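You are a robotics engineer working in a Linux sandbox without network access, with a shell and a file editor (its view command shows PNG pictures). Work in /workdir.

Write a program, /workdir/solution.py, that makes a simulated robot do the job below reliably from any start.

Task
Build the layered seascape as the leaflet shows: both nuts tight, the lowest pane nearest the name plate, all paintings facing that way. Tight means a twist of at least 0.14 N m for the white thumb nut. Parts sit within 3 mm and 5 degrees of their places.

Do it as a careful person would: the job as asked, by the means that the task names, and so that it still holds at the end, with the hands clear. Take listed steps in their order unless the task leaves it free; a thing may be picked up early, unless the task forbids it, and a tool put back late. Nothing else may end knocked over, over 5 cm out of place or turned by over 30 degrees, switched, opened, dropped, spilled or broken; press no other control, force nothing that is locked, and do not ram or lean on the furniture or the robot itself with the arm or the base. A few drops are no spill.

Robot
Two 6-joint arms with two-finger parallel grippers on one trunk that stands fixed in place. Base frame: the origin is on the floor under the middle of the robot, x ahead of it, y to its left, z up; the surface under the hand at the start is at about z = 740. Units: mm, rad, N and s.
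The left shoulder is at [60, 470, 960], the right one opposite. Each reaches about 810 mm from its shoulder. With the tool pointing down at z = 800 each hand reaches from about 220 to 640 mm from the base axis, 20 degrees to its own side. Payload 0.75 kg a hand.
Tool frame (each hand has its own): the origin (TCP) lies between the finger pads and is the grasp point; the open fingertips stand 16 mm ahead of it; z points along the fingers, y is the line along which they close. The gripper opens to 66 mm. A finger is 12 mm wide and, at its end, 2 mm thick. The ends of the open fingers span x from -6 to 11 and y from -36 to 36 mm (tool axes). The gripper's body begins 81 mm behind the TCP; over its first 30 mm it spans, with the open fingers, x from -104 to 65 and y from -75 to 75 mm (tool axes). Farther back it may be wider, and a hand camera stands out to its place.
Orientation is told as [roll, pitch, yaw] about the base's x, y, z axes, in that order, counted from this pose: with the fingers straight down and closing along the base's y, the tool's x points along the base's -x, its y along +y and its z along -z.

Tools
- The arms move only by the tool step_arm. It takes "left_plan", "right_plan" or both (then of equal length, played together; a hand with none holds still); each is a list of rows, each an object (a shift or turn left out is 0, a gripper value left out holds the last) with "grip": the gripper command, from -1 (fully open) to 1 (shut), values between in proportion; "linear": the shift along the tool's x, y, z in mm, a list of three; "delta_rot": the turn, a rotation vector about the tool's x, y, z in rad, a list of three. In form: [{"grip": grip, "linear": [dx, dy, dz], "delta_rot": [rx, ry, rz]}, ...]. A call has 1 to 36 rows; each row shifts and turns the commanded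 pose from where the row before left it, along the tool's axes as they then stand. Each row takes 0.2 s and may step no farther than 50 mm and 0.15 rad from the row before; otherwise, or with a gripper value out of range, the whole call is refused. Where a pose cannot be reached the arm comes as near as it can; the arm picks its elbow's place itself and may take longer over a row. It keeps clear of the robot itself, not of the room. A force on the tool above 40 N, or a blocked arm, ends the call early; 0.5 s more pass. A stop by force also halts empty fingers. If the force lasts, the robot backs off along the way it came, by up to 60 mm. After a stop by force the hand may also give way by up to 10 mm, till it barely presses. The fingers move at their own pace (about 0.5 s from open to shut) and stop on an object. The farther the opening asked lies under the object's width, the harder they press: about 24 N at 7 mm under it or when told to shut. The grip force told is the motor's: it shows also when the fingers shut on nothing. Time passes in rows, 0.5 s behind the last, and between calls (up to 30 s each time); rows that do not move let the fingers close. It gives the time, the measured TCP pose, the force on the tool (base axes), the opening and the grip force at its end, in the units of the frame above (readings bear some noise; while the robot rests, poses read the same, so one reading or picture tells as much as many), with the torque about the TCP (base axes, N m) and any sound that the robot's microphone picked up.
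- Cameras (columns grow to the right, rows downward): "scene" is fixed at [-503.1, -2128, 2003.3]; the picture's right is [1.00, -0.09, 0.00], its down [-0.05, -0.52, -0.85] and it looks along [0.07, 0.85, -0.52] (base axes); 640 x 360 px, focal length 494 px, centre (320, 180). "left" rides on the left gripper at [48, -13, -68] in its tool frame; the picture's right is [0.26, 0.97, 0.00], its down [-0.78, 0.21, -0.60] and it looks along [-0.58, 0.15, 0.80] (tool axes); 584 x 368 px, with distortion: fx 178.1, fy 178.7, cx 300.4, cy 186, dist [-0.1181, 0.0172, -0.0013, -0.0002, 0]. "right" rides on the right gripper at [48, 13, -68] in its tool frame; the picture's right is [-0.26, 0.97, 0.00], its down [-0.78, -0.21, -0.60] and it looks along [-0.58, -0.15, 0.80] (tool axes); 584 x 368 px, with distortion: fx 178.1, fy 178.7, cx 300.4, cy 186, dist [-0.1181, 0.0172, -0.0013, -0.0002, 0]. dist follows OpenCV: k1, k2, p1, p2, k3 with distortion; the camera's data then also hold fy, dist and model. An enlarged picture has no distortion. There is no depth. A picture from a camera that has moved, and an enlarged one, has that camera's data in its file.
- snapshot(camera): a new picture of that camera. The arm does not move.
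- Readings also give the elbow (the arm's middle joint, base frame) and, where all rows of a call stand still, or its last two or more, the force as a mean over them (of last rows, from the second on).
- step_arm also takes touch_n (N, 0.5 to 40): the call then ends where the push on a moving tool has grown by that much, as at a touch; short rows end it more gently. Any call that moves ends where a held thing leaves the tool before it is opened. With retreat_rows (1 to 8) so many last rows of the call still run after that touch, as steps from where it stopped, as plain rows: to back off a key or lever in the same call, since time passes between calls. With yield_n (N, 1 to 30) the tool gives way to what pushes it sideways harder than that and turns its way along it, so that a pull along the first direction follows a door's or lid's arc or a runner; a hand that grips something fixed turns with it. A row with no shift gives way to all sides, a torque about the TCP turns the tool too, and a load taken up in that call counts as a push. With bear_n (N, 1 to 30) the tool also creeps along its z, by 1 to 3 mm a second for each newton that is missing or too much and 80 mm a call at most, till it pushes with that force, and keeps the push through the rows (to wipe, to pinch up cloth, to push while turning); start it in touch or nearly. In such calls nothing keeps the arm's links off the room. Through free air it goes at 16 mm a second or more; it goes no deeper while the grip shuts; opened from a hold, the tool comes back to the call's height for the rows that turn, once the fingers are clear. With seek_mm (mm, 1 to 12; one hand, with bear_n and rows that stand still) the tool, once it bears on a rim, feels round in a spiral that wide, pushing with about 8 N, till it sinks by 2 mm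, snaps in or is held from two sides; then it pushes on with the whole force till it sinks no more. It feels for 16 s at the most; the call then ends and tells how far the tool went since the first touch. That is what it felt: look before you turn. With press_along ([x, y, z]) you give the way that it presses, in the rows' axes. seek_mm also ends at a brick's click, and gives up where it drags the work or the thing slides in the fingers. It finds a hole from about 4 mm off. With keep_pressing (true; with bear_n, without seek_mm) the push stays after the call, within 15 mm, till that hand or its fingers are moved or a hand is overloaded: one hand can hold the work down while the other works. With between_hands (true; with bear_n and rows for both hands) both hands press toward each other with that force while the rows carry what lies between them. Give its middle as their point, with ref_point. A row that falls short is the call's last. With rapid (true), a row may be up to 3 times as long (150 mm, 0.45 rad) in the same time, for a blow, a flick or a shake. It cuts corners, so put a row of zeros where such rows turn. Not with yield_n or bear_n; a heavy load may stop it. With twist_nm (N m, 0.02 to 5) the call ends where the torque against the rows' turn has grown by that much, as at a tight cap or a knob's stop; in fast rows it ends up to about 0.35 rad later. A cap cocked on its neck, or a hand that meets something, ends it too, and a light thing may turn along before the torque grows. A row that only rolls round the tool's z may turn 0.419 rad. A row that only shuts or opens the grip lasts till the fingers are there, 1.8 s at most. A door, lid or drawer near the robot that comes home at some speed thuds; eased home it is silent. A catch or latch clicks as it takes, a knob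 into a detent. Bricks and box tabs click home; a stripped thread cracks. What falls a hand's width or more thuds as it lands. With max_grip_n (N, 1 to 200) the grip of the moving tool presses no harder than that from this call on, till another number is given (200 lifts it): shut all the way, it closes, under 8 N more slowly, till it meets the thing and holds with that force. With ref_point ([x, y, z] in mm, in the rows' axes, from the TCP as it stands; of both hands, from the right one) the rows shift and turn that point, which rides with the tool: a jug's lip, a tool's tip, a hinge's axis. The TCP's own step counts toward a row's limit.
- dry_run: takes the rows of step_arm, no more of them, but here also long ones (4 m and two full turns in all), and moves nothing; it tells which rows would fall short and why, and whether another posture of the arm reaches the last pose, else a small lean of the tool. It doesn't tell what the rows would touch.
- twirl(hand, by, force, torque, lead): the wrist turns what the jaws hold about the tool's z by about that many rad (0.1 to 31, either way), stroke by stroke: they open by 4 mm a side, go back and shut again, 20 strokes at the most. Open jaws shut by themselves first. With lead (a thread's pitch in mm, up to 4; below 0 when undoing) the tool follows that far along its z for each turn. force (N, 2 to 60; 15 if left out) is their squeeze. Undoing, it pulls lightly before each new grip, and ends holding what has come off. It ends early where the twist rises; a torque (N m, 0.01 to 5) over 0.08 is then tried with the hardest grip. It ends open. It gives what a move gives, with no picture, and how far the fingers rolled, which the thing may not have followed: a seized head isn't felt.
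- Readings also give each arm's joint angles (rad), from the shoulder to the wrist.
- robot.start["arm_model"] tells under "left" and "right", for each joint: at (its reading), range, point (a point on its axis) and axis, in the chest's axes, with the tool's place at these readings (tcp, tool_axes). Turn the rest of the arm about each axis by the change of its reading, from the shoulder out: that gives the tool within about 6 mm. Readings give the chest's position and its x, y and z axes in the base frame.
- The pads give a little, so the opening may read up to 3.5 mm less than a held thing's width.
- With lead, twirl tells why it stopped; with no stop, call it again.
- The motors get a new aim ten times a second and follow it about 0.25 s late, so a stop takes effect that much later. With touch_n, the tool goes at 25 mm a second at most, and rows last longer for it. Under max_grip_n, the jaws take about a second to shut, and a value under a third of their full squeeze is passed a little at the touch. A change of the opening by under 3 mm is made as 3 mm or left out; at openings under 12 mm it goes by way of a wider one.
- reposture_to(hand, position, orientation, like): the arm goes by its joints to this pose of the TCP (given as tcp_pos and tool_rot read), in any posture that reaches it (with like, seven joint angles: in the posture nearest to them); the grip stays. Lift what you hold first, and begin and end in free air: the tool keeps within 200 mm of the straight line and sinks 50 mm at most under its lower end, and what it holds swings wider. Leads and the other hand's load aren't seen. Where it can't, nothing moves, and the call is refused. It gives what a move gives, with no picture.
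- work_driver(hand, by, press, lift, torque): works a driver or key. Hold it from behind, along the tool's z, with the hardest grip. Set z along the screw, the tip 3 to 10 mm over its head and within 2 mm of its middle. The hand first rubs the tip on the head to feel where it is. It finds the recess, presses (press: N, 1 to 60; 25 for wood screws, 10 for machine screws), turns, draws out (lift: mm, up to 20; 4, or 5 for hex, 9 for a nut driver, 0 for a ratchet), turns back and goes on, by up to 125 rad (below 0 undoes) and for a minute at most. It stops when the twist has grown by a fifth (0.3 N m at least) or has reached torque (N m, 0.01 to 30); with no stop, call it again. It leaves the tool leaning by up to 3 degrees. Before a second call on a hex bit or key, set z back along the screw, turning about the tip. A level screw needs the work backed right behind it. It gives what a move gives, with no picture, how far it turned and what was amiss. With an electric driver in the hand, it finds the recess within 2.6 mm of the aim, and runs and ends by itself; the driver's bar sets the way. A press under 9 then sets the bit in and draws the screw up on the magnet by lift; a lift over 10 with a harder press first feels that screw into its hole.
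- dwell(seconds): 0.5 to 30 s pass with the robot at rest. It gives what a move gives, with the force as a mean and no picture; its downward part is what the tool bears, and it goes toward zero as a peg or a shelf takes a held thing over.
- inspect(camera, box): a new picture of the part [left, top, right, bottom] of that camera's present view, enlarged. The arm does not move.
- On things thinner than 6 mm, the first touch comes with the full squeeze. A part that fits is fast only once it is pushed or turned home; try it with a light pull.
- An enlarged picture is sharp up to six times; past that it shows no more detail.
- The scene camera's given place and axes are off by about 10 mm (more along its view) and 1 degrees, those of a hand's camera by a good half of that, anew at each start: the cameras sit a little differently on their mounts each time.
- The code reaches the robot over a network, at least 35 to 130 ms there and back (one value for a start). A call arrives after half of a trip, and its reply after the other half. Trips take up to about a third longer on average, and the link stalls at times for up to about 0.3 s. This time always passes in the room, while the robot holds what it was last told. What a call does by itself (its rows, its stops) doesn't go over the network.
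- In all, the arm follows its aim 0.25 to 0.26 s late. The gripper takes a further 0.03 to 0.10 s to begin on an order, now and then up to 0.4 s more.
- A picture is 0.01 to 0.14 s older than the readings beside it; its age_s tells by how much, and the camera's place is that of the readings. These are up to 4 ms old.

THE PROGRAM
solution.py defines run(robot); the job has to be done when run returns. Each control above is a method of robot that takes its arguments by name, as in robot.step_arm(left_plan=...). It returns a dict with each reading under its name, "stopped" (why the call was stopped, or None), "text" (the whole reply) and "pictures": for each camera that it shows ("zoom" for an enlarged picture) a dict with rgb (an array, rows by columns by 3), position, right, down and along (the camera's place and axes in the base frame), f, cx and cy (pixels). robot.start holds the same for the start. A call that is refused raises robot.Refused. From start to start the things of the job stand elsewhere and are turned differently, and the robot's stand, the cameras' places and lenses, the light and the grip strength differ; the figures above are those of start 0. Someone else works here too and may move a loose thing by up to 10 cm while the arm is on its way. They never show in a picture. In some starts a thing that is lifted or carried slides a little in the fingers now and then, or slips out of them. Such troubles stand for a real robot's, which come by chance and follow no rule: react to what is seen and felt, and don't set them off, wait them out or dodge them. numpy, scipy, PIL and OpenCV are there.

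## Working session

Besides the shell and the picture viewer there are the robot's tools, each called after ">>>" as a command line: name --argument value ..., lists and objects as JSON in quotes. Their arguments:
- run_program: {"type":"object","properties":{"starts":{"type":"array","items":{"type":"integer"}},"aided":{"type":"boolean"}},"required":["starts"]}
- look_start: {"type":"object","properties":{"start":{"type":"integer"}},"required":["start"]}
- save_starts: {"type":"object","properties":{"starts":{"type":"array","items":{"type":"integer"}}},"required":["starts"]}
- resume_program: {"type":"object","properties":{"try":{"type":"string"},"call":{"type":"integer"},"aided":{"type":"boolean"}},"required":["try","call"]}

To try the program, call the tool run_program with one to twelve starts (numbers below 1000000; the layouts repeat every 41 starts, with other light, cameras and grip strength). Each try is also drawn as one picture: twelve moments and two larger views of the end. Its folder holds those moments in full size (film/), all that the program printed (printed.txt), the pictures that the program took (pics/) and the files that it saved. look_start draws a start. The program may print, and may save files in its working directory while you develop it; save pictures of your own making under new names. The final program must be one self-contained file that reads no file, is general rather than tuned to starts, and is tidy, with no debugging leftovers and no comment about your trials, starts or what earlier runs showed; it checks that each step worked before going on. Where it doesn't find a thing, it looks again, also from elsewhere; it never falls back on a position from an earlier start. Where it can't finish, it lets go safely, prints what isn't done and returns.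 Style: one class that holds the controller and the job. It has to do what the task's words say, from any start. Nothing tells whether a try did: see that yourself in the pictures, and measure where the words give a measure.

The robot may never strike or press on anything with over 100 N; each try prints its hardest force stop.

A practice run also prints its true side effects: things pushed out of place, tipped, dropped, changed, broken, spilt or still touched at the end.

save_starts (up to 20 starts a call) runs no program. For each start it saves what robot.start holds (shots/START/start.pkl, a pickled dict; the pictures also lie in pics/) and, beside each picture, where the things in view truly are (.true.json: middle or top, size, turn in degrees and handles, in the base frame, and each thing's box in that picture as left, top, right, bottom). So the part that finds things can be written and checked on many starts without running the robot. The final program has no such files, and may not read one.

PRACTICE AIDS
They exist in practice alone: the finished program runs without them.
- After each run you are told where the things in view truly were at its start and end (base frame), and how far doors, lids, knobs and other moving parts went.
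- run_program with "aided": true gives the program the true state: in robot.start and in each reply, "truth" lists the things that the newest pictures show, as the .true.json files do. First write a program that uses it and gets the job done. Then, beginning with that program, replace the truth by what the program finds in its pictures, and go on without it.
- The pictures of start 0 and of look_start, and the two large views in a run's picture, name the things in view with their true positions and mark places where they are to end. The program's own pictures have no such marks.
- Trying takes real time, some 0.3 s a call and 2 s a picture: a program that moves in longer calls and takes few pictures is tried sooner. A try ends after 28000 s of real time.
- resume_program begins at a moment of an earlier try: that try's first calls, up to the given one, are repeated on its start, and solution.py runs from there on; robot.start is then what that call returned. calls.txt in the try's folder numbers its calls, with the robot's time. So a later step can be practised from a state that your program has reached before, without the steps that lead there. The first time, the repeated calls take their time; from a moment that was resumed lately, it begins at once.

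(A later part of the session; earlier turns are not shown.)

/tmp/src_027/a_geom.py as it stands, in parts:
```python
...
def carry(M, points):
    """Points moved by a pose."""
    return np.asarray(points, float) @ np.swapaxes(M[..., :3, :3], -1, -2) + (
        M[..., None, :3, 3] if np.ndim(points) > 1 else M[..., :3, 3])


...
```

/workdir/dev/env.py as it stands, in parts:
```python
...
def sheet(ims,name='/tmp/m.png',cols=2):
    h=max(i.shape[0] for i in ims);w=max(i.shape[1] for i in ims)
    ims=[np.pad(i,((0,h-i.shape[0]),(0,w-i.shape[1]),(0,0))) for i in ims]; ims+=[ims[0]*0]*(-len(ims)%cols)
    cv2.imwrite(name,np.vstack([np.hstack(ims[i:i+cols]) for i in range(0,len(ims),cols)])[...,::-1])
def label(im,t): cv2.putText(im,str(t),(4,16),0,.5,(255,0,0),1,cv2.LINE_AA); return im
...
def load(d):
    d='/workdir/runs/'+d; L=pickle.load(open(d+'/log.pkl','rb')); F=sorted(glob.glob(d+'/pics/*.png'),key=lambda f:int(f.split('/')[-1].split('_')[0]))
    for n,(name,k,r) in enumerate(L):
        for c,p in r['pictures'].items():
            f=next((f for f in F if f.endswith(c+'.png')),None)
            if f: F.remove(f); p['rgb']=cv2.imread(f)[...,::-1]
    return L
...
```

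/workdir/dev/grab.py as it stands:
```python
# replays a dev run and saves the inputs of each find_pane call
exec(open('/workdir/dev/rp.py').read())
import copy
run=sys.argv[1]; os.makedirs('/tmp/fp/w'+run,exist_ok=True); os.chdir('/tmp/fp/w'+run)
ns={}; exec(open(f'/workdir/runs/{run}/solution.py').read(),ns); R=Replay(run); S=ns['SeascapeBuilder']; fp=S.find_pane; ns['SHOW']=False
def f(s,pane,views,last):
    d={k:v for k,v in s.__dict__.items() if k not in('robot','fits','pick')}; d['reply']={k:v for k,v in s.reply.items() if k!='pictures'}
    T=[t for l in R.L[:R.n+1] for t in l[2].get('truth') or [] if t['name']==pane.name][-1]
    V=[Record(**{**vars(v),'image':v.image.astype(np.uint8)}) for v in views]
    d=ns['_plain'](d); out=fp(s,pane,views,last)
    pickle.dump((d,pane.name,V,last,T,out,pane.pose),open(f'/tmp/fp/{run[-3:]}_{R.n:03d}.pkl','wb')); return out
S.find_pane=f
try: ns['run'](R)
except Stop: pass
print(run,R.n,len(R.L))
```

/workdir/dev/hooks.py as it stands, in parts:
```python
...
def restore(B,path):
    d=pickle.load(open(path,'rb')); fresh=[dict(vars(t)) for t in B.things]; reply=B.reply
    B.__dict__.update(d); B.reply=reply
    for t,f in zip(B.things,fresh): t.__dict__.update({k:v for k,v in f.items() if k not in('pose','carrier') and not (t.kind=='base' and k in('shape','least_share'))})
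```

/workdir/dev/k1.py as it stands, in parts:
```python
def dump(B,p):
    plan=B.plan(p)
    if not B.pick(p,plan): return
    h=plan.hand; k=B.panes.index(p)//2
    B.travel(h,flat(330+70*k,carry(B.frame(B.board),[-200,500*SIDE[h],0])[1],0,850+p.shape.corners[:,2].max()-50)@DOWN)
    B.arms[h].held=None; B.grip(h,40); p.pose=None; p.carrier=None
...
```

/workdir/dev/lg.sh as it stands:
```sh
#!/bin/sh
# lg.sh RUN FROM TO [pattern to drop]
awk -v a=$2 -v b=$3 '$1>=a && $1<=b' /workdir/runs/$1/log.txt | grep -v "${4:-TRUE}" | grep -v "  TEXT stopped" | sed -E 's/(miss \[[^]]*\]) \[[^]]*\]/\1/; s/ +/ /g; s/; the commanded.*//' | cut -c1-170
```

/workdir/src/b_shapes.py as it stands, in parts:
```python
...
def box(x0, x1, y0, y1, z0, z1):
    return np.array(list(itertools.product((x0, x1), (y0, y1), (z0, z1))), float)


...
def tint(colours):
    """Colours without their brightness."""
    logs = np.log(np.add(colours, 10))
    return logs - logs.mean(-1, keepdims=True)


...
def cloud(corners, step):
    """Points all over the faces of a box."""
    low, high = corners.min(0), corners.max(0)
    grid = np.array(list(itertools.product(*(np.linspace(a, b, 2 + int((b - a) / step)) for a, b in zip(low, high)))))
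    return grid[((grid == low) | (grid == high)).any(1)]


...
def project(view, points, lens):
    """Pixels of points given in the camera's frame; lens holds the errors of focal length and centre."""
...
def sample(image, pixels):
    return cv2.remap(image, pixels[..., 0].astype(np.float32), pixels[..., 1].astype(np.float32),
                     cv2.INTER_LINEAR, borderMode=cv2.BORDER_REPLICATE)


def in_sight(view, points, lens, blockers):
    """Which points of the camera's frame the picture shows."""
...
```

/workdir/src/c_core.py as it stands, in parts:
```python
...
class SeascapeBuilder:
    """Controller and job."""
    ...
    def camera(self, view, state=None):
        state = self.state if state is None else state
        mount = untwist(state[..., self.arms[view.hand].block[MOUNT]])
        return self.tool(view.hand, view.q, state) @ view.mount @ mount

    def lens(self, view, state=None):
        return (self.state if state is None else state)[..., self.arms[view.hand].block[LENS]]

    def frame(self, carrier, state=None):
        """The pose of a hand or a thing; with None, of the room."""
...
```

```bash
cd /workdir; dev/lg.sh 029_start262 68 113 "XXX" | grep -v "glide\|travel" | cut -c1-200 | grep -v "TRUE [^n]" | head -120
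```

```text
68 see base True 0.94/183/0.4 0.94/183/0.3 0.94/183/0.2 moved (0.1,-0.1,0.1|-0.0,-0.0,0.0) pose (493.1,-42.1,749.9|0.1,-0.1,2.0)
68 see light bar True 0.98/123/1.4 0.98/124/0.6 0.98/124/0.2 moved (0.2,0.3,0.3|-0.0,-0.0,0.1) pose (-0.2,-0.2,13.4|-0.0,0.1,-179.9)
68 REVIEW -> None
68 PLACE -> None
68 MOUNT -> None
68 MARK bar t 133.6
68 PLAN rail ('right', 25, 22.1, 49.5, '(12.5,0.0,25.0|0.0,0.0,0.0)')
68 TIPPING rail 1 22.097055727817374
68 PICK rail
68 TAKE_HOLD rail
71 see rail True 0.83/211/0.8 0.83/211/0.6 0.83/211/0.3 moved (0.3,0.7,0.1|0.0,0.0,0.0) pose (508.1,-180.4,750.2|0.0,0.0,-178.0)
71 DESCEND right
74 DESCEND -> True
75 grip right 0 -> 32.8 25.0
75 TAKE_HOLD -> True
76 PICK -> True
76 SET_DOWN right
78 TRUE notched rail [353.0, -105.0, 797.0] yaw 1.0 z [775.0, 818.0] tilt=56
78 see rail True 0.83/224/1.4 0.83/224/1.1 0.83/224/0.5 moved (-0.3,0.1,0.2|0.0,0.1,-0.1) pose (10.0,0.0,26.8|-0.1,179.7,-0.0)
80 RELEASE right rail
81 grip right 49.5 -> 49.4 0.0
82 RELEASE -> None
83 TRUE notched rail [371.0, -105.0, 763.0] yaw 2.0 z [750.0, 776.0] tilt=0
83 see rail False 0.37/245/2.7 0.37/245/2.5 0.52/252/5.6 moved (-0.0,0.0,0.0|0.0,0.0,0.0) pose (366.2,-105.9,763.5|44.1,-42.6,-80.3)
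83 LOCATE rail
85 see rail False 0.47/149/2.6 0.47/149/2.3 0.47/148/1.2 moved (0.0,0.0,0.0|0.0,-0.0,0.0) pose (366.2,-105.9,763.5|44.1,-42.6,-80.3)
85 MATCH rail
85 MATCH -> False
87 see rail True 0.28/139/1.0 0.28/139/0.8 0.63/138/2.5 moved (0.3,7.3,-11.6|0.9,0.1,-0.1) pose (378.7,-105.6,763.0|44.8,-43.1,-80.2)
87 LOCATE -> None
87 SET_DOWN -> None
87 MOUNT rail
87 TURN_OVER rail
87 PLAN rail ('right', 17, 45.3, np.float64(34.06), '(16.4,19.8,13.0|-89.4,12.6,-12.6)')
87 PICK rail
87 TAKE_HOLD rail
90 see rail True 0.59/172/3.0 0.59/172/2.9 0.63/171/3.1 moved (-1.2,4.3,0.6|0.2,-0.0,-0.4) pose (380.0,-105.6,764.7|44.9,-43.2,-80.2)
90 DESCEND right
93 DESCEND -> False
94 grip right 42.06 -> 42.0 0.1
95 LOCATE rail
97 see rail False 0.50/148/0.6 0.50/148/0.6 0.44/151/1.4 moved (0.0,0.0,-0.0|-0.0,-0.0,0.0) pose (380.0,-105.6,764.7|44.9,-43.2,-80.2)
97 MATCH rail
97 MATCH -> False
99 see rail True 0.62/127/1.3 0.62/127/1.2 0.62/127/1.0 moved (1.7,-1.2,-0.6|-0.0,-0.0,0.3) pose (379.9,-105.8,764.4|44.8,-43.1,-80.2)
99 LOCATE -> None
99 TAKE_HOLD -> False
99 PICK -> False
99 TURN_OVER -> None
99 TURN_OVER rail
99 PLAN rail ('right', 17, 45.8, np.float64(34.06), '(11.9,21.4,13.0|24.2,114.0,114.0)')
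99 PICK rail
99 TAKE_HOLD rail
102 see rail False 0.51/156/1.5 0.52/156/1.5 0.52/155/1.8 moved (-0.0,0.0,0.0|0.0,-0.0,-0.0) pose (379.9,-105.8,764.4|44.8,-43.1,-80.2)
102 LOCATE rail
104 see rail False 0.49/147/0.4 0.49/147/0.4 0.45/150/1.2 moved (0.0,0.0,0.0|0.0,-0.0,0.0) pose (379.9,-105.8,764.4|44.8,-43.1,-80.2)
104 MATCH rail
104 MATCH -> False
106 see rail True 0.67/137/0.5 0.67/137/0.5 0.67/137/0.6 moved (-0.3,-0.4,-0.1|-0.0,0.0,-0.0) pose (379.9,-105.7,764.2|44.9,-43.1,-80.2)
106 LOCATE -> None
106 TAKE_HOLD -> False
106 PICK -> False
106 TURN_OVER -> None
106 TURN_OVER rail
106 PLAN rail ('right', 17, 45.8, np.float64(34.06), '(11.9,21.4,13.0|24.2,114.0,114.0)')
106 PICK rail
106 TAKE_HOLD rail
109 see rail False 0.49/160/1.4 0.48/160/1.6 0.51/157/1.5 moved (-0.0,0.0,0.0|0.0,0.0,-0.0) pose (379.9,-105.7,764.2|44.9,-43.1,-80.2)
109 LOCATE rail
111 see rail False 0.50/148/0.5 0.50/148/0.4 0.51/148/0.4 moved (-0.0,0.0,-0.0|-0.0,0.0,-0.0) pose (379.9,-105.7,764.2|44.9,-43.1,-80.2)
111 MATCH rail
111 MATCH -> False
113 see rail True 0.66/136/0.5 0.66/136/0.5 0.66/136/0.6 moved (-0.2,-0.4,0.0|-0.1,0.0,-0.0) pose (379.8,-105.7,764.1|44.8,-43.0,-80.3)
113 LOCATE -> None
113 TAKE_HOLD -> False
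113 PICK -> False
113 TURN_OVER -> None
113 TURN_OVER rail
113 PLAN rail ('right', 17, 46.0, np.float64(34.06), '(11.9,21.4,13.0|24.2,114.0,114.0)')
113 PICK rail
113 TAKE_HOLD rail
```

```bash
cd /workdir; OMP_NUM_THREADS=1 python3 dev/grab.py 029_start268 2>&1 | tail -1; cat > /tmp/fd.py <<'EOF'
exec(open('/workdir/dev/env.py').read()); exec(open('/workdir/dev/hooks.py').read())
START=pickle.load(open('/workdir/shots/0/start.pkl','rb'))
def case(f):
    d,name,V,last,T,out,pose_=pickle.load(open(f,'rb')); B=SeascapeBuilder(Record(start=START)); pickle.dump(d,open('/tmp/fp/ck%d.tmp'%os.getpid(),'wb')); restore(B,'/tmp/fp/ck%d.tmp'%os.getpid())
    for v in V: v.image=v.image.astype(np.float32)
    return B,next(p for p in B.panes if p.name==name),V,last,T,out,pose_
FILES=sorted(glob.glob('/tmp/fp/*.pkl'))
EOF
cat > /tmp/t7.py <<'EOF'
exec(open('/tmp/fd.py').read())
for f in FILES:
    B,p,V,last,T,out,M=case(f); print(f[8:15],p.name[:6],len(V),T['centre'],T['yaw'],T.get('tilt'),T['foot_top_z'],out,'' if not out else (carry(M,p.shape.middle).round(),round(degrees(np.arccos(M[2,2])))))
EOF
python3 /tmp/t7.py
```

```text
029_start268 448 449
246_269 wave p 4 [495.0, -211.0, 787.0] -90.0 0 [750.0, 824.0] True (array([ 494., -212.,  787.]), 0)
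246_277 wave p 4 [495.0, -211.0, 787.0] -90.0 0 [750.0, 824.0] True (array([ 494., -212.,  787.]), 0)
246_327 boat p 4 [475.0, 296.0, 793.0] -90.0 0 [750.0, 836.0] True (array([477., 295., 792.]), 0)
246_335 boat p 4 [475.0, 296.0, 793.0] -90.0 0 [750.0, 836.0] True (array([477., 296., 791.]), 0)
246_386 lighth 4 [603.0, 306.0, 778.0] -90.0 72 [760.0, 795.0] True (array([605., 304., 777.]), 71)
246_404 lighth 4 [591.0, 330.0, 764.0] -92.0 90 [762.0, 767.0] True (array([593., 329., 763.]), 89)
246_422 lighth 4 [594.0, 297.0, 764.0] -85.0 90 [762.0, 767.0] True (array([596., 295., 764.]), 89)
246_486 hill p 4 [653.0, -265.0, 762.0] -90.0 100 [750.0, 775.0] True (array([ 654., -264.,  760.]), 100)
246_504 hill p 4 [708.0, -269.0, 752.0] -91.0 90 [750.0, 755.0] True (array([ 710., -269.,  750.]), 90)
246_526 sunset 4 [636.0, 321.0, 811.0] -90.0 0 [750.0, 872.0] True (array([637., 319., 811.]), 0)
246_534 sunset 4 [636.0, 321.0, 811.0] -90.0 0 [750.0, 872.0] True (array([637., 319., 810.]), 0)
247_180 sand p 4 [370.0, -250.0, 752.0] -92.0 90 [750.0, 755.0] False 
247_211 sand p 14 [370.0, -250.0, 752.0] -92.0 90 [750.0, 755.0] False 
247_241 sand p 14 [370.0, -250.0, 752.0] -92.0 90 [750.0, 755.0] False 
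247_293 surf p 4 [388.0, 297.0, 781.0] -89.0 5 [750.0, 812.0] True (array([381., 300., 780.]), 5)
247_302 surf p 4 [388.0, 297.0, 781.0] -89.0 5 [750.0, 812.0] True (array([381., 301., 781.]), 5)
247_352 wave p 4 [470.0, -255.0, 765.0] -91.0 90 [750.0, 780.0] False 
249_165 sand p 4 [321.0, -234.0, 760.0] -90.0 108 [750.0, 770.0] False 
249_196 sand p 14 [321.0, -234.0, 760.0] -90.0 108 [750.0, 770.0] False 
249_226 sand p 14 [321.0, -234.0, 760.0] -90.0 108 [750.0, 770.0] True (array([440.,   3., 776.]), 87)
249_248 surf p 4 [329.0, 306.0, 781.0] -89.0 0 [750.0, 812.0] True (array([326., 311., 781.]), 0)
249_256 surf p 4 [329.0, 306.0, 781.0] -89.0 0 [750.0, 812.0] False 
249_287 surf p 14 [329.0, 306.0, 781.0] -89.0 0 [750.0, 812.0] True (array([326., 310., 780.]), 1)
249_306 surf p 4 [326.0, 307.0, 781.0] -90.0 5 [750.0, 812.0] True (array([323., 311., 781.]), 5)
249_314 surf p 4 [326.0, 307.0, 781.0] -90.0 5 [750.0, 812.0] False 
252_149 sand p 4 [390.0, -211.0, 786.0] -86.0 11 [750.0, 822.0] False 
252_180 sand p 14 [390.0, -211.0, 786.0] -86.0 11 [750.0, 822.0] False 
252_210 sand p 14 [390.0, -211.0, 786.0] -86.0 11 [750.0, 822.0] False 
252_262 surf p 4 [336.0, 296.0, 793.0] -86.0 0 [762.0, 824.0] True (array([340., 295., 792.]), 0)
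252_270 surf p 4 [336.0, 296.0, 793.0] -86.0 0 [762.0, 824.0] True (array([340., 295., 793.]), 0)
252_318 wave p 4 [511.0, -246.0, 787.0] -86.0 5 [750.0, 824.0] True (array([ 513., -246.,  786.]), 5)
252_326 wave p 4 [511.0, -246.0, 787.0] -86.0 5 [750.0, 824.0] True (array([ 513., -246.,  786.]), 5)
252_375 boat p 4 [466.0, 305.0, 764.0] -85.0 90 [762.0, 767.0] True (array([470., 305., 763.]), 89)
252_500 sunset 4 [675.0, 340.0, 752.0] -86.0 90 [750.0, 755.0] True (array([681., 340., 749.]), 89)
254_162 sand p 4 [329.0, -288.0, 760.0] -90.0 108 [750.0, 770.0] False 
254_193 sand p 14 [329.0, -288.0, 760.0] -90.0 108 [750.0, 770.0] False 
254_223 sand p 14 [329.0, -288.0, 760.0] -90.0 108 [750.0, 770.0] False 
254_276 surf p 4 [307.0, 248.0, 759.0] -90.0 104 [749.0, 769.0] False 
257_146 sand p 4 [349.0, -295.0, 787.0] -90.0 0 [762.0, 812.0] True (array([ 343., -299.,  787.]), 0)
257_154 sand p 4 [349.0, -295.0, 787.0] -90.0 0 [762.0, 812.0] True (array([ 342., -299.,  787.]), 0)
257_203 surf p 4 [333.0, 218.0, 781.0] -90.0 0 [750.0, 812.0] True (array([332., 214., 780.]), 0)
257_211 surf p 4 [333.0, 218.0, 781.0] -90.0 0 [750.0, 812.0] True (array([332., 214., 780.]), 0)
257_260 wave p 4 [424.0, -293.0, 759.0] -89.0 101 [750.0, 769.0] False 
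257_291 wave p 14 [424.0, -293.0, 759.0] -89.0 101 [750.0, 769.0] False 
257_321 wave p 14 [424.0, -293.0, 759.0] -89.0 101 [750.0, 769.0] False 
257_404 lighth 4 [455.0, 258.0, 764.0] -89.0 90 [762.0, 767.0] False 
259_240 surf p 4 [329.0, 288.0, 752.0] -90.0 90 [750.0, 755.0] False 
259_271 surf p 14 [329.0, 288.0, 752.0] -90.0 90 [750.0, 755.0] False 
259_301 surf p 14 [329.0, 288.0, 752.0] -90.0 90 [750.0, 755.0] False 
259_353 wave p 4 [539.0, -264.0, 759.0] -91.0 101 [750.0, 769.0] True (array([ 543., -262.,  756.]), 101)
259_448 lighth 4 [590.0, 278.0, 777.0] -90.0 72 [760.0, 795.0] True (array([591., 281., 777.]), 72)
260_211 sand p 4 [398.0, -252.0, 787.0] -90.0 0 [762.0, 812.0] True (array([ 400., -255.,  786.]), 0)
260_219 sand p 4 [398.0, -252.0, 787.0] -90.0 0 [762.0, 812.0] True (array([ 400., -255.,  786.]), 0)
260_327 boat p 4 [386.0, 220.0, 769.0] -92.0 90 [762.0, 777.0] False 
260_358 boat p 14 [386.0, 220.0, 769.0] -92.0 90 [762.0, 777.0] False 
260_388 boat p 14 [386.0, 220.0, 769.0] -92.0 90 [762.0, 777.0] False 
260_440 lighth 4 [483.0, 292.0, 762.0] -90.0 78 [750.0, 775.0] False 
261_193 sand p 4 [383.0, -158.0, 775.0] -89.0 0 [750.0, 800.0] True (array([ 383., -159.,  775.]), 0)
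261_201 sand p 4 [383.0, -158.0, 775.0] -89.0 0 [750.0, 800.0] True (array([ 383., -159.,  775.]), 0)
261_308 boat p 4 [475.0, 308.0, 805.0] -89.0 0 [762.0, 848.0] True (array([476., 305., 804.]), 0)
261_316 boat p 4 [475.0, 308.0, 805.0] -89.0 0 [762.0, 848.0] True (array([476., 305., 804.]), 0)
261_396 hill p 4 [575.0, -265.0, 764.0] -89.0 90 [762.0, 767.0] False 
261_427 hill p 14 [575.0, -265.0, 764.0] -89.0 90 [762.0, 767.0] False 
261_457 hill p 14 [575.0, -265.0, 764.0] -89.0 90 [762.0, 767.0] False 
267_179 sand p 4 [350.0, -302.0, 775.0] -90.0 0 [750.0, 800.0] True (array([ 344., -303.,  775.]), 0)
267_187 sand p 4 [350.0, -302.0, 775.0] -90.0 0 [750.0, 800.0] True (array([ 343., -302.,  775.]), 0)
267_237 surf p 4 [319.0, 153.0, 781.0] -90.0 0 [750.0, 812.0] True (array([315., 152., 780.]), 0)
267_247 surf p 4 [319.0, 153.0, 781.0] -90.0 0 [750.0, 812.0] True (array([315., 151., 780.]), 0)
267_297 wave p 4 [454.0, -304.0, 799.0] -90.0 0 [762.0, 836.0] True (array([ 448., -305.,  799.]), 0)
267_305 wave p 4 [454.0, -304.0, 799.0] -90.0 0 [762.0, 836.0] True (array([ 448., -305.,  799.]), 0)
267_403 lighth 4 [443.0, 240.0, 762.0] -90.0 78 [750.0, 775.0] False 
267_434 lighth 14 [443.0, 240.0, 762.0] -90.0 78 [750.0, 775.0] False 
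267_464 lighth 14 [443.0, 240.0, 762.0] -90.0 78 [750.0, 775.0] False 
267_516 hill p 4 [495.0, -302.0, 761.0] -90.0 81 [750.0, 772.0] False 
268_165 sand p 4 [355.0, -249.0, 787.0] -88.0 0 [762.0, 812.0] True (array([ 355., -251.,  787.]), 1)
268_173 sand p 4 [355.0, -249.0, 787.0] -88.0 0 [762.0, 812.0] True (array([ 355., -251.,  787.]), 1)
268_311 lighth 4 [454.0, 305.0, 764.0] -88.0 90 [762.0, 767.0] False 
268_342 lighth 14 [454.0, 305.0, 764.0] -88.0 90 [762.0, 767.0] False 
268_372 lighth 14 [454.0, 305.0, 764.0] -88.0 90 [762.0, 767.0] False 
268_420 hill p 4 [587.0, -262.0, 805.0] -88.0 0 [750.0, 860.0] True (array([ 589., -268.,  804.]), 0)
268_428 hill p 4 [587.0, -262.0, 805.0] -88.0 0 [750.0, 860.0] True (array([ 589., -268.,  804.]), 0)
268_448 hill p 4 [516.0, -268.0, 760.0] -88.0 82 [750.0, 770.0] False 
```

```bash
cat > /tmp/t8.py <<'EOF'
exec(open('/tmp/fd.py').read())
ims=[]
for f in FILES:
    B,p,V,last,T,out,M=case(f)
    if len(V)>4 or out: continue
    v=min(V,key=lambda v:norm(project(v,carry(inv(B.camera(v)),[T['centre']]),B.lens(v))[0]-(292,150)))
    c=project(v,carry(inv(B.camera(v)),[T['centre']]),B.lens(v))[0].astype(int); c=np.clip(c,[110,90],[474,278])
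    ims.append(label(cv2.resize(v.image[c[1]-90:c[1]+90,c[0]-110:c[0]+110].astype(np.uint8),None,fx=1.7,fy=1.7,interpolation=cv2.INTER_CUBIC),f'{f[8:15]} {p.name} {T["tilt"]}'))
sheet(ims,cols=5)
EOF
python3 /tmp/t8.py
```

```text
(no output)
```

View /tmp/m.png

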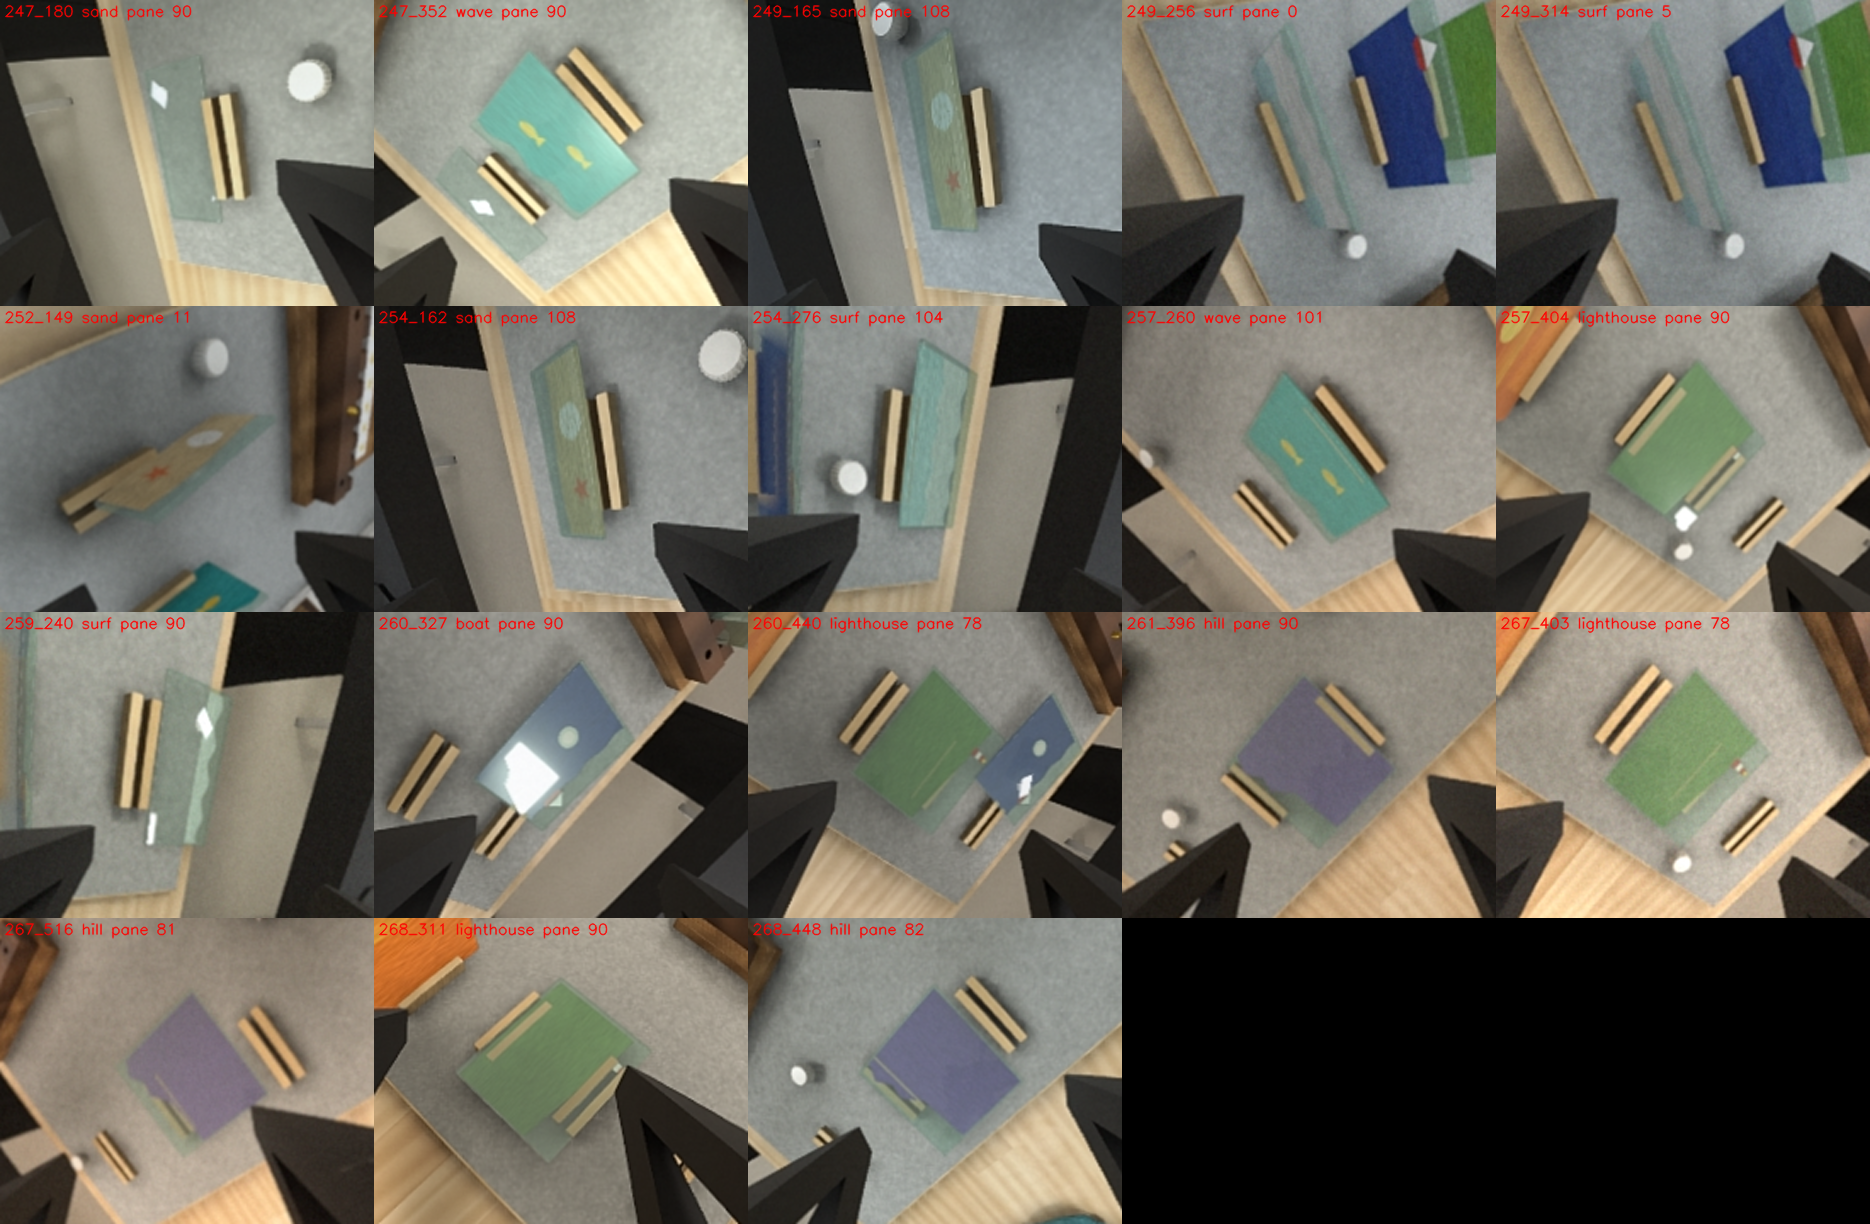

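```bash
cat > /tmp/t9.py <<'EOF'
exec(open('/tmp/fd.py').read())
for f in FILES:
    B,p,V,last,T,out,M=case(f)
    if len(V)>4 or T['tilt']<50: continue
    o=[]
    for v in V:
        back=inv(B.camera(v)); felt=carry(back@B.frame(B.board),cloud(box(-260,260,-370,370,0,0),20)); px=project(v,felt[in_sight(v,felt,B.lens(v),[])],B.lens(v))
        g=np.median(sample(v.image,px[None])[0],0); pts=np.array(T['centre'])+cloud(box(-10,10,-35,35,0,0),5)
        c=np.median(sample(v.image,project(v,carry(back,pts),B.lens(v))[None])[0],0); o.append(np.r_[c/g*150,tint(c)-tint(g)])
    o=np.array(o); print(f[8:15],p.name[:6],T['tilt'],'behind' if T['centre'][0]<last[0,3] else 'front ',np.median(o,0),'spread',np.ptp(o[:,3:],axis=0).max().round(2),'model',p.shape.tint)
EOF
python3 /tmp/t9.py | sort -k2,2
```

```text
252_375 boat p 90 front  [ 49.5   75.57 159.24  -0.45  -0.1    0.55] spread 0.09 model [-0.37 -0.12  0.49]
260_327 boat p 90 behind [105.99 126.54 152.86  -0.17  -0.     0.17] spread 0.15 model [-0.37 -0.12  0.49]
246_486 hill p 100 front  [108.19  72.29 151.09   0.01  -0.33   0.32] spread 0.03 model [ 0.02 -0.32  0.3 ]
246_504 hill p 90 front  [124.36  82.89 165.75   0.02  -0.33   0.3 ] spread 0.02 model [ 0.02 -0.32  0.3 ]
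261_396 hill p 90 behind [108.64 108.04 136.06  -0.07  -0.07   0.14] spread 0.03 model [ 0.02 -0.32  0.3 ]
267_516 hill p 81 behind [112.48 110.37 136.17  -0.06  -0.07   0.13] spread 0.04 model [ 0.02 -0.32  0.3 ]
268_448 hill p 82 behind [114.53 113.63 141.09  -0.07  -0.07   0.13] spread 0.03 model [ 0.02 -0.32  0.3 ]
246_386 lighth 72 front  [ 96.66 149.57  78.23  -0.05   0.32  -0.25] spread 0.17 model [ 0.03  0.33 -0.36]
246_404 lighth 90 front  [ 88.79 147.67  87.42  -0.14   0.29  -0.16] spread 0.49 model [ 0.03  0.33 -0.36]
246_422 lighth 90 front  [ 98.07 152.14 115.98  -0.18   0.24  -0.04] spread 0.49 model [ 0.03  0.33 -0.36]
257_404 lighth 90 behind [116.09 152.58 124.5   -0.13   0.15  -0.04] spread 0.3 model [ 0.03  0.33 -0.36]
259_448 lighth 72 front  [101.2  148.2   83.99  -0.05   0.29  -0.24] spread 0.1 model [ 0.03  0.33 -0.36]
260_440 lighth 78 behind [ 99.12 135.19 113.45  -0.11   0.14  -0.02] spread 0.11 model [ 0.03  0.33 -0.36]
267_403 lighth 78 behind [110.01 144.77 117.96  -0.13   0.14  -0.03] spread 0.39 model [ 0.03  0.33 -0.36]
268_311 lighth 90 behind [102.79 142.41 118.66  -0.15   0.16  -0.01] spread 0.06 model [ 0.03  0.33 -0.36]
247_180 sand p 90 behind [158.31 167.21 168.03  -0.04   0.03   0.02] spread 0.15 model [ 0.19  0.05 -0.24]
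249_165 sand p 108 behind [193.71 206.42 162.62   0.01   0.06  -0.06] spread 0.32 model [ 0.19  0.05 -0.24]
254_162 sand p 108 behind [188.26 194.64 161.91   0.02   0.05  -0.06] spread 0.31 model [ 0.19  0.05 -0.24]
252_500 sunset 90 front  [227.71 145.25  75.09   0.47   0.05  -0.53] spread 0.07 model [ 0.53  0.06 -0.59]
254_276 surf p 104 behind [169.97 202.22 203.74  -0.13   0.06   0.07] spread 0.09 model [-0.07  0.04  0.03]
259_240 surf p 90 behind [148.14 161.59 174.14  -0.11   0.01   0.08] spread 0.17 model [-0.07  0.04  0.03]
247_352 wave p 90 behind [120.23 165.58 160.67  -0.2    0.11   0.09] spread 0.04 model [-0.54  0.27  0.27]
257_260 wave p 101 behind [100.44 151.17 147.57  -0.22   0.13   0.09] spread 0.17 model [-0.54  0.27  0.27]
259_353 wave p 101 front  [ 60.1  155.39 153.66  -0.58   0.29   0.29] spread 0.06 model [-0.54  0.27  0.27]
```

```bash
cd /workdir; dev/lg.sh 029_start246 386 440 "XXX" | grep -v "travel\|see board True" | grep -v "TRUE [^l]" | cut -c1-200 | head -90; dev/lg.sh 029_start246 486 495 "XXX" | grep -v "travel" | grep -v "TRUE [^h]" | cut -c1-200 
```

```text
386 SEARCH lighthouse pane
386 FIND_PANE lighthouse pane
386 MATCH lighthouse pane
386 see lighthouse pane True 0.72/118/0.3 moved (-0.3,0.9,-0.4|-0.3,0.1,0.6) pose (558.8,304.6,760.0|-54.7,55.5,-77.1)
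386 see lighthouse pane True 0.73/98/0.3 moved (0.2,-0.5,0.3|-0.1,-0.0,0.0) pose (558.8,304.6,760.4|-54.8,55.6,-77.0)
386 see lighthouse pane True 0.77/123/0.9 moved (0.1,-0.7,0.1|-0.0,-0.0,-0.5) pose (558.7,304.7,760.7|-55.1,55.5,-77.3)
386 see lighthouse pane True 0.72/133/0.7 moved (-0.3,-0.2,0.4|-0.0,0.2,0.0) pose (558.6,304.7,761.0|-55.1,55.6,-77.3)
386 MATCH -> True
386 FIND_PANE -> True
386 SEARCH -> None
386 LOCATE -> None
386 RECOVER -> None
386 SCOOP lighthouse pane
389 see board None 0.66/13/0.6 moved (-0.0,0.0,0.0|-0.0,0.0,-0.0) pose (604.9,29.1,750.0|0.0,-0.0,-0.3)
389 see lighthouse pane True 0.72/176/1.4 0.72/176/1.2 0.73/176/1.0 moved (-0.5,-1.0,-0.1|-0.6,-0.0,-0.2) pose (558.3,304.9,761.7|-55.7,56.0,-77.3)
389 DESCEND left
390 glide left True miss [ 1.03 -1. 3.71] F [-10.7, 7.9, 5.5] op 50.0 
391 glide left True miss [1.06 0.46 1.42] F [-13.1, 10.4, 5.7] op 50.0 
392 glide left True miss [ 0.62 -0.79 0.66] F [-13.1, 11.3, 6.7] op 50.0 
392 DESCEND -> True
393 glide left True miss [-0.91 -1.24 -1.17] F [13.8, -9.4, -6.5] op 50.0 
394 grip left 0 -> 0.0 25.3
395 grip left 10 -> 10.1 0.0
396 glide left True miss [-1.48 1.99 -2.38] F [12.8, -8.2, -6.7] op 10.1 
396 LOCATE lighthouse pane
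398 TRUE lighthouse pane [591.0, 330.0, 764.0] yaw -92.0 z [762.0, 767.0] tilt=90
398 see board False 0.47/59/1.3 moved (-0.0,0.0,-0.0|-0.0,0.0,-0.0) pose (604.9,29.1,750.0|0.0,-0.0,-0.3)
404 SEARCH lighthouse pane
404 FIND_PANE lighthouse pane
404 MATCH lighthouse pane
404 see lighthouse pane True 0.62/144/0.6 moved (-1.3,1.1,0.6|1.4,0.6,-0.4) pose (544.4,331.9,762.3|-66.9,69.8,-72.3)
404 see lighthouse pane True 0.74/127/0.9 moved (0.7,0.6,-0.8|-0.1,-0.3,0.3) pose (544.0,331.5,761.8|-66.8,69.8,-71.9)
404 see lighthouse pane True 0.76/150/1.5 moved (0.5,-0.8,0.1|-0.7,-0.1,-0.2) pose (543.9,331.1,762.5|-67.5,70.2,-71.6)
404 see lighthouse pane True 0.61/144/0.9 moved (-1.1,-0.7,0.7|-0.0,0.1,0.4) pose (543.9,331.3,762.6|-67.4,70.3,-71.4)
404 MATCH -> True
404 FIND_PANE -> True
404 SEARCH -> None
404 LOCATE -> None
404 SCOOP -> None
404 SCOOP lighthouse pane
407 see lighthouse pane True 0.73/164/3.3 0.74/164/2.8 0.74/165/2.0 moved (0.9,-2.3,1.0|-0.3,-0.1,-0.1) pose (544.6,330.4,764.4|-67.7,70.5,-71.2)
407 DESCEND left
408 glide left True miss [ 0.29 -2.23 0.24] F [-20.0, -2.1, 5.0] op 50.0 
409 glide left True miss [ 0.1 -0.15 0.3 ] F [-14.3, -2.4, 5.0] op 50.0 
410 glide left True miss [-1.13 0.23 -0.12] F [-19.4, -4.0, 5.8] op 50.0 
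410 DESCEND -> True
411 glide left True miss [-2.52 0.79 -2.56] F [8.3, 1.5, -7.0] op 50.2 
412 grip left 0 -> 0.0 26.2
413 grip left 10 -> 10.1 0.2
414 glide left True miss [-0.63 0.37 -0.5 ] F [-2.5, -1.3, -7.3] op 10.1 
414 LOCATE lighthouse pane
416 TRUE lighthouse pane [594.0, 297.0, 764.0] yaw -85.0 z [762.0, 767.0] tilt=90
422 SEARCH lighthouse pane
422 FIND_PANE lighthouse pane
422 MATCH lighthouse pane
422 see lighthouse pane True 0.63/185/0.4 moved (0.1,-1.6,-0.4|-0.9,-0.1,0.4) pose (547.2,289.7,763.0|-70.1,65.4,-64.4)
422 see lighthouse pane True 0.70/144/1.8 moved (-1.0,-0.7,-0.1|0.1,0.3,-0.6) pose (547.3,290.3,763.2|-70.2,65.2,-65.1)
422 see lighthouse pane True 0.59/157/1.3 moved (0.6,0.2,-0.2|-0.5,-0.2,-0.1) pose (547.3,289.9,763.5|-70.5,65.4,-64.9)
422 see lighthouse pane True 0.62/139/0.8 moved (-0.8,0.1,0.4|-0.0,-0.0,0.0) pose (547.4,290.1,763.4|-70.6,65.3,-64.9)
422 MATCH -> True
422 FIND_PANE -> True
422 SEARCH -> None
422 LOCATE -> None
422 SCOOP -> None
422 SCOOP lighthouse pane
425 see lighthouse pane True 0.61/179/2.8 0.62/180/2.5 0.63/180/1.6 moved (-0.1,-1.3,-0.5|-0.2,0.1,-0.5) pose (547.2,290.0,764.0|-70.9,65.2,-65.2)
425 DESCEND left
426 glide left True miss [1.07 0.56 0.24] F [-16.3, -2.1, 5.8] op 50.0 
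427 glide left True miss [1.92 0.76 0.98] F [-13.0, -1.5, 5.5] op 50.0 
428 glide left True miss [2.01 1.35 1.6 ] F [3.0, -0.6, 3.7] op 50.0 
428 DESCEND -> True
429 glide left True miss [ 1.2 0.14 -1.35] F [19.5, 0.6, -9.0] op 50.2 
430 grip left 0 -> 4.4 33.0
431 glide left True miss [-2.55 0.47 -4.81] F [0.0, -0.1, -10.2] op 4.4 in base (122.6,260.5,79.5|-43.7,81.4,-36.7)
432 SCOOP -> None
432 STAGE lighthouse pane
432 PLAN lighthouse pane ('right', 0, 0.6, 37.0, '(7.3,0.0,93.0|0.0,32.0,0.0)')
432 STAGE -> ..
432 PICK lighthouse pane
432 TAKE_HOLD lighthouse pane
432 POST_WATCHER left
433 POST_WATCHER -> None
434 TRUE lighthouse pane [333.0, -58.0, 1025.0] yaw -89.0 z [975.0, 1076.0] tilt=1
435 see base True 0.73/385/1.6 0.73/386/1.4 0.74/386/1.0 moved (-1.3,1.2,0.3|0.2,0.1,0.1) pose (425.9,15.9,750.2|0.1,0.2,0.9)
435 see base None - moved (0.0,-0.0,-0.0|-0.0,0.0,0.0) pose (425.9,15.9,750.2|0.1,0.2,0.9)
435 see lighthouse pane True 0.78/267/2.3 0.78/267/1.9 0.78/267/0.8 moved (6.3,1.8,-0.9|0.2,0.5,0.4) pose (46.9,0.4,64.3|0.0,-89.5,0.3)
435 see lighthouse pane True 0.68/59/1.0 moved (0.4,-0.1,1.0|-0.1,-0.1,-0.0) pose (45.9,0.2,64.7|-0.0,-89.6,0.2)
438 TRUE lighthouse pane [332.0, -58.0, 1026.0] yaw -89.0 z [975.0, 1076.0] tilt=1
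438 DESCEND right
439 glide right True miss [ 1.77 0.52 -0.08] F [13.0, 12.3, 5.3] op 37.0 
486 see board True 0.77/201/1.0 moved (0.5,-1.1,-1.0|-0.1,-0.1,0.0) pose (604.8,29.4,749.9|-0.0,0.0,-0.2)
486 SEARCH hill pane
486 FIND_PANE hill pane
486 MATCH hill pane
486 see hill pane True 0.76/121/0.5 moved (0.2,-2.0,-1.0|-0.7,-0.1,0.3) pose (599.3,-265.3,769.3|-76.4,76.4,-64.7)
486 see hill pane True 0.80/113/1.0 moved (-0.7,0.8,1.1|0.2,0.0,0.0) pose (599.9,-264.9,768.5|-76.3,76.3,-64.8)
486 see hill pane True 0.76/94/0.6 moved (1.0,-0.6,-0.6|-0.1,0.1,-0.1) pose (599.7,-265.1,768.9|-76.3,76.4,-64.8)
486 see hill pane True 0.70/122/1.7 moved (-1.9,-1.1,0.9|0.0,0.1,-0.2) pose (600.2,-264.1,769.2|-76.6,76.3,-65.0)
486 MATCH -> True
486 FIND_PANE -> True
486 SEARCH -> None
486 LOCATE -> None
486 RECOVER -> None
486 SCOOP hill pane
489 TRUE hill pane [701.0, -268.0, 752.0] yaw -91.0 z [750.0, 755.0] tilt=90
489 see board True 0.88/89/2.2 moved (-0.9,-1.6,-2.1|-0.3,-0.2,0.2) pose (604.7,29.3,749.9|-0.0,0.0,-0.2)
489 see hill pane False 0.14/189/0.8 0.15/186/1.4 0.28/171/2.1 moved (0.0,0.0,-0.0|-0.0,0.0,0.0) pose (600.1,-263.7,769.3|-76.6,76.4,-64.9)
489 DESCEND right
490 glide right True miss [ 0.36 -0.23 1.35] F [-8.6, -0.7, 5.2] op 50.0 
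491 glide right True miss [-1.92 0.02 -0.23] F [-15.9, 1.7, 5.8] op 50.0 
492 glide right True miss [ 0.38 -1.43 -0.84] F [-16.2, 0.6, 6.3] op 50.0 
492 DESCEND -> True
493 glide right True miss [ 1.65 -1.36 2.19] F [-1.8, 0.2, -7.9] op 50.0 
494 grip right 0 -> 0.0 26.7
495 grip right 10 -> 10.1 0.1
```

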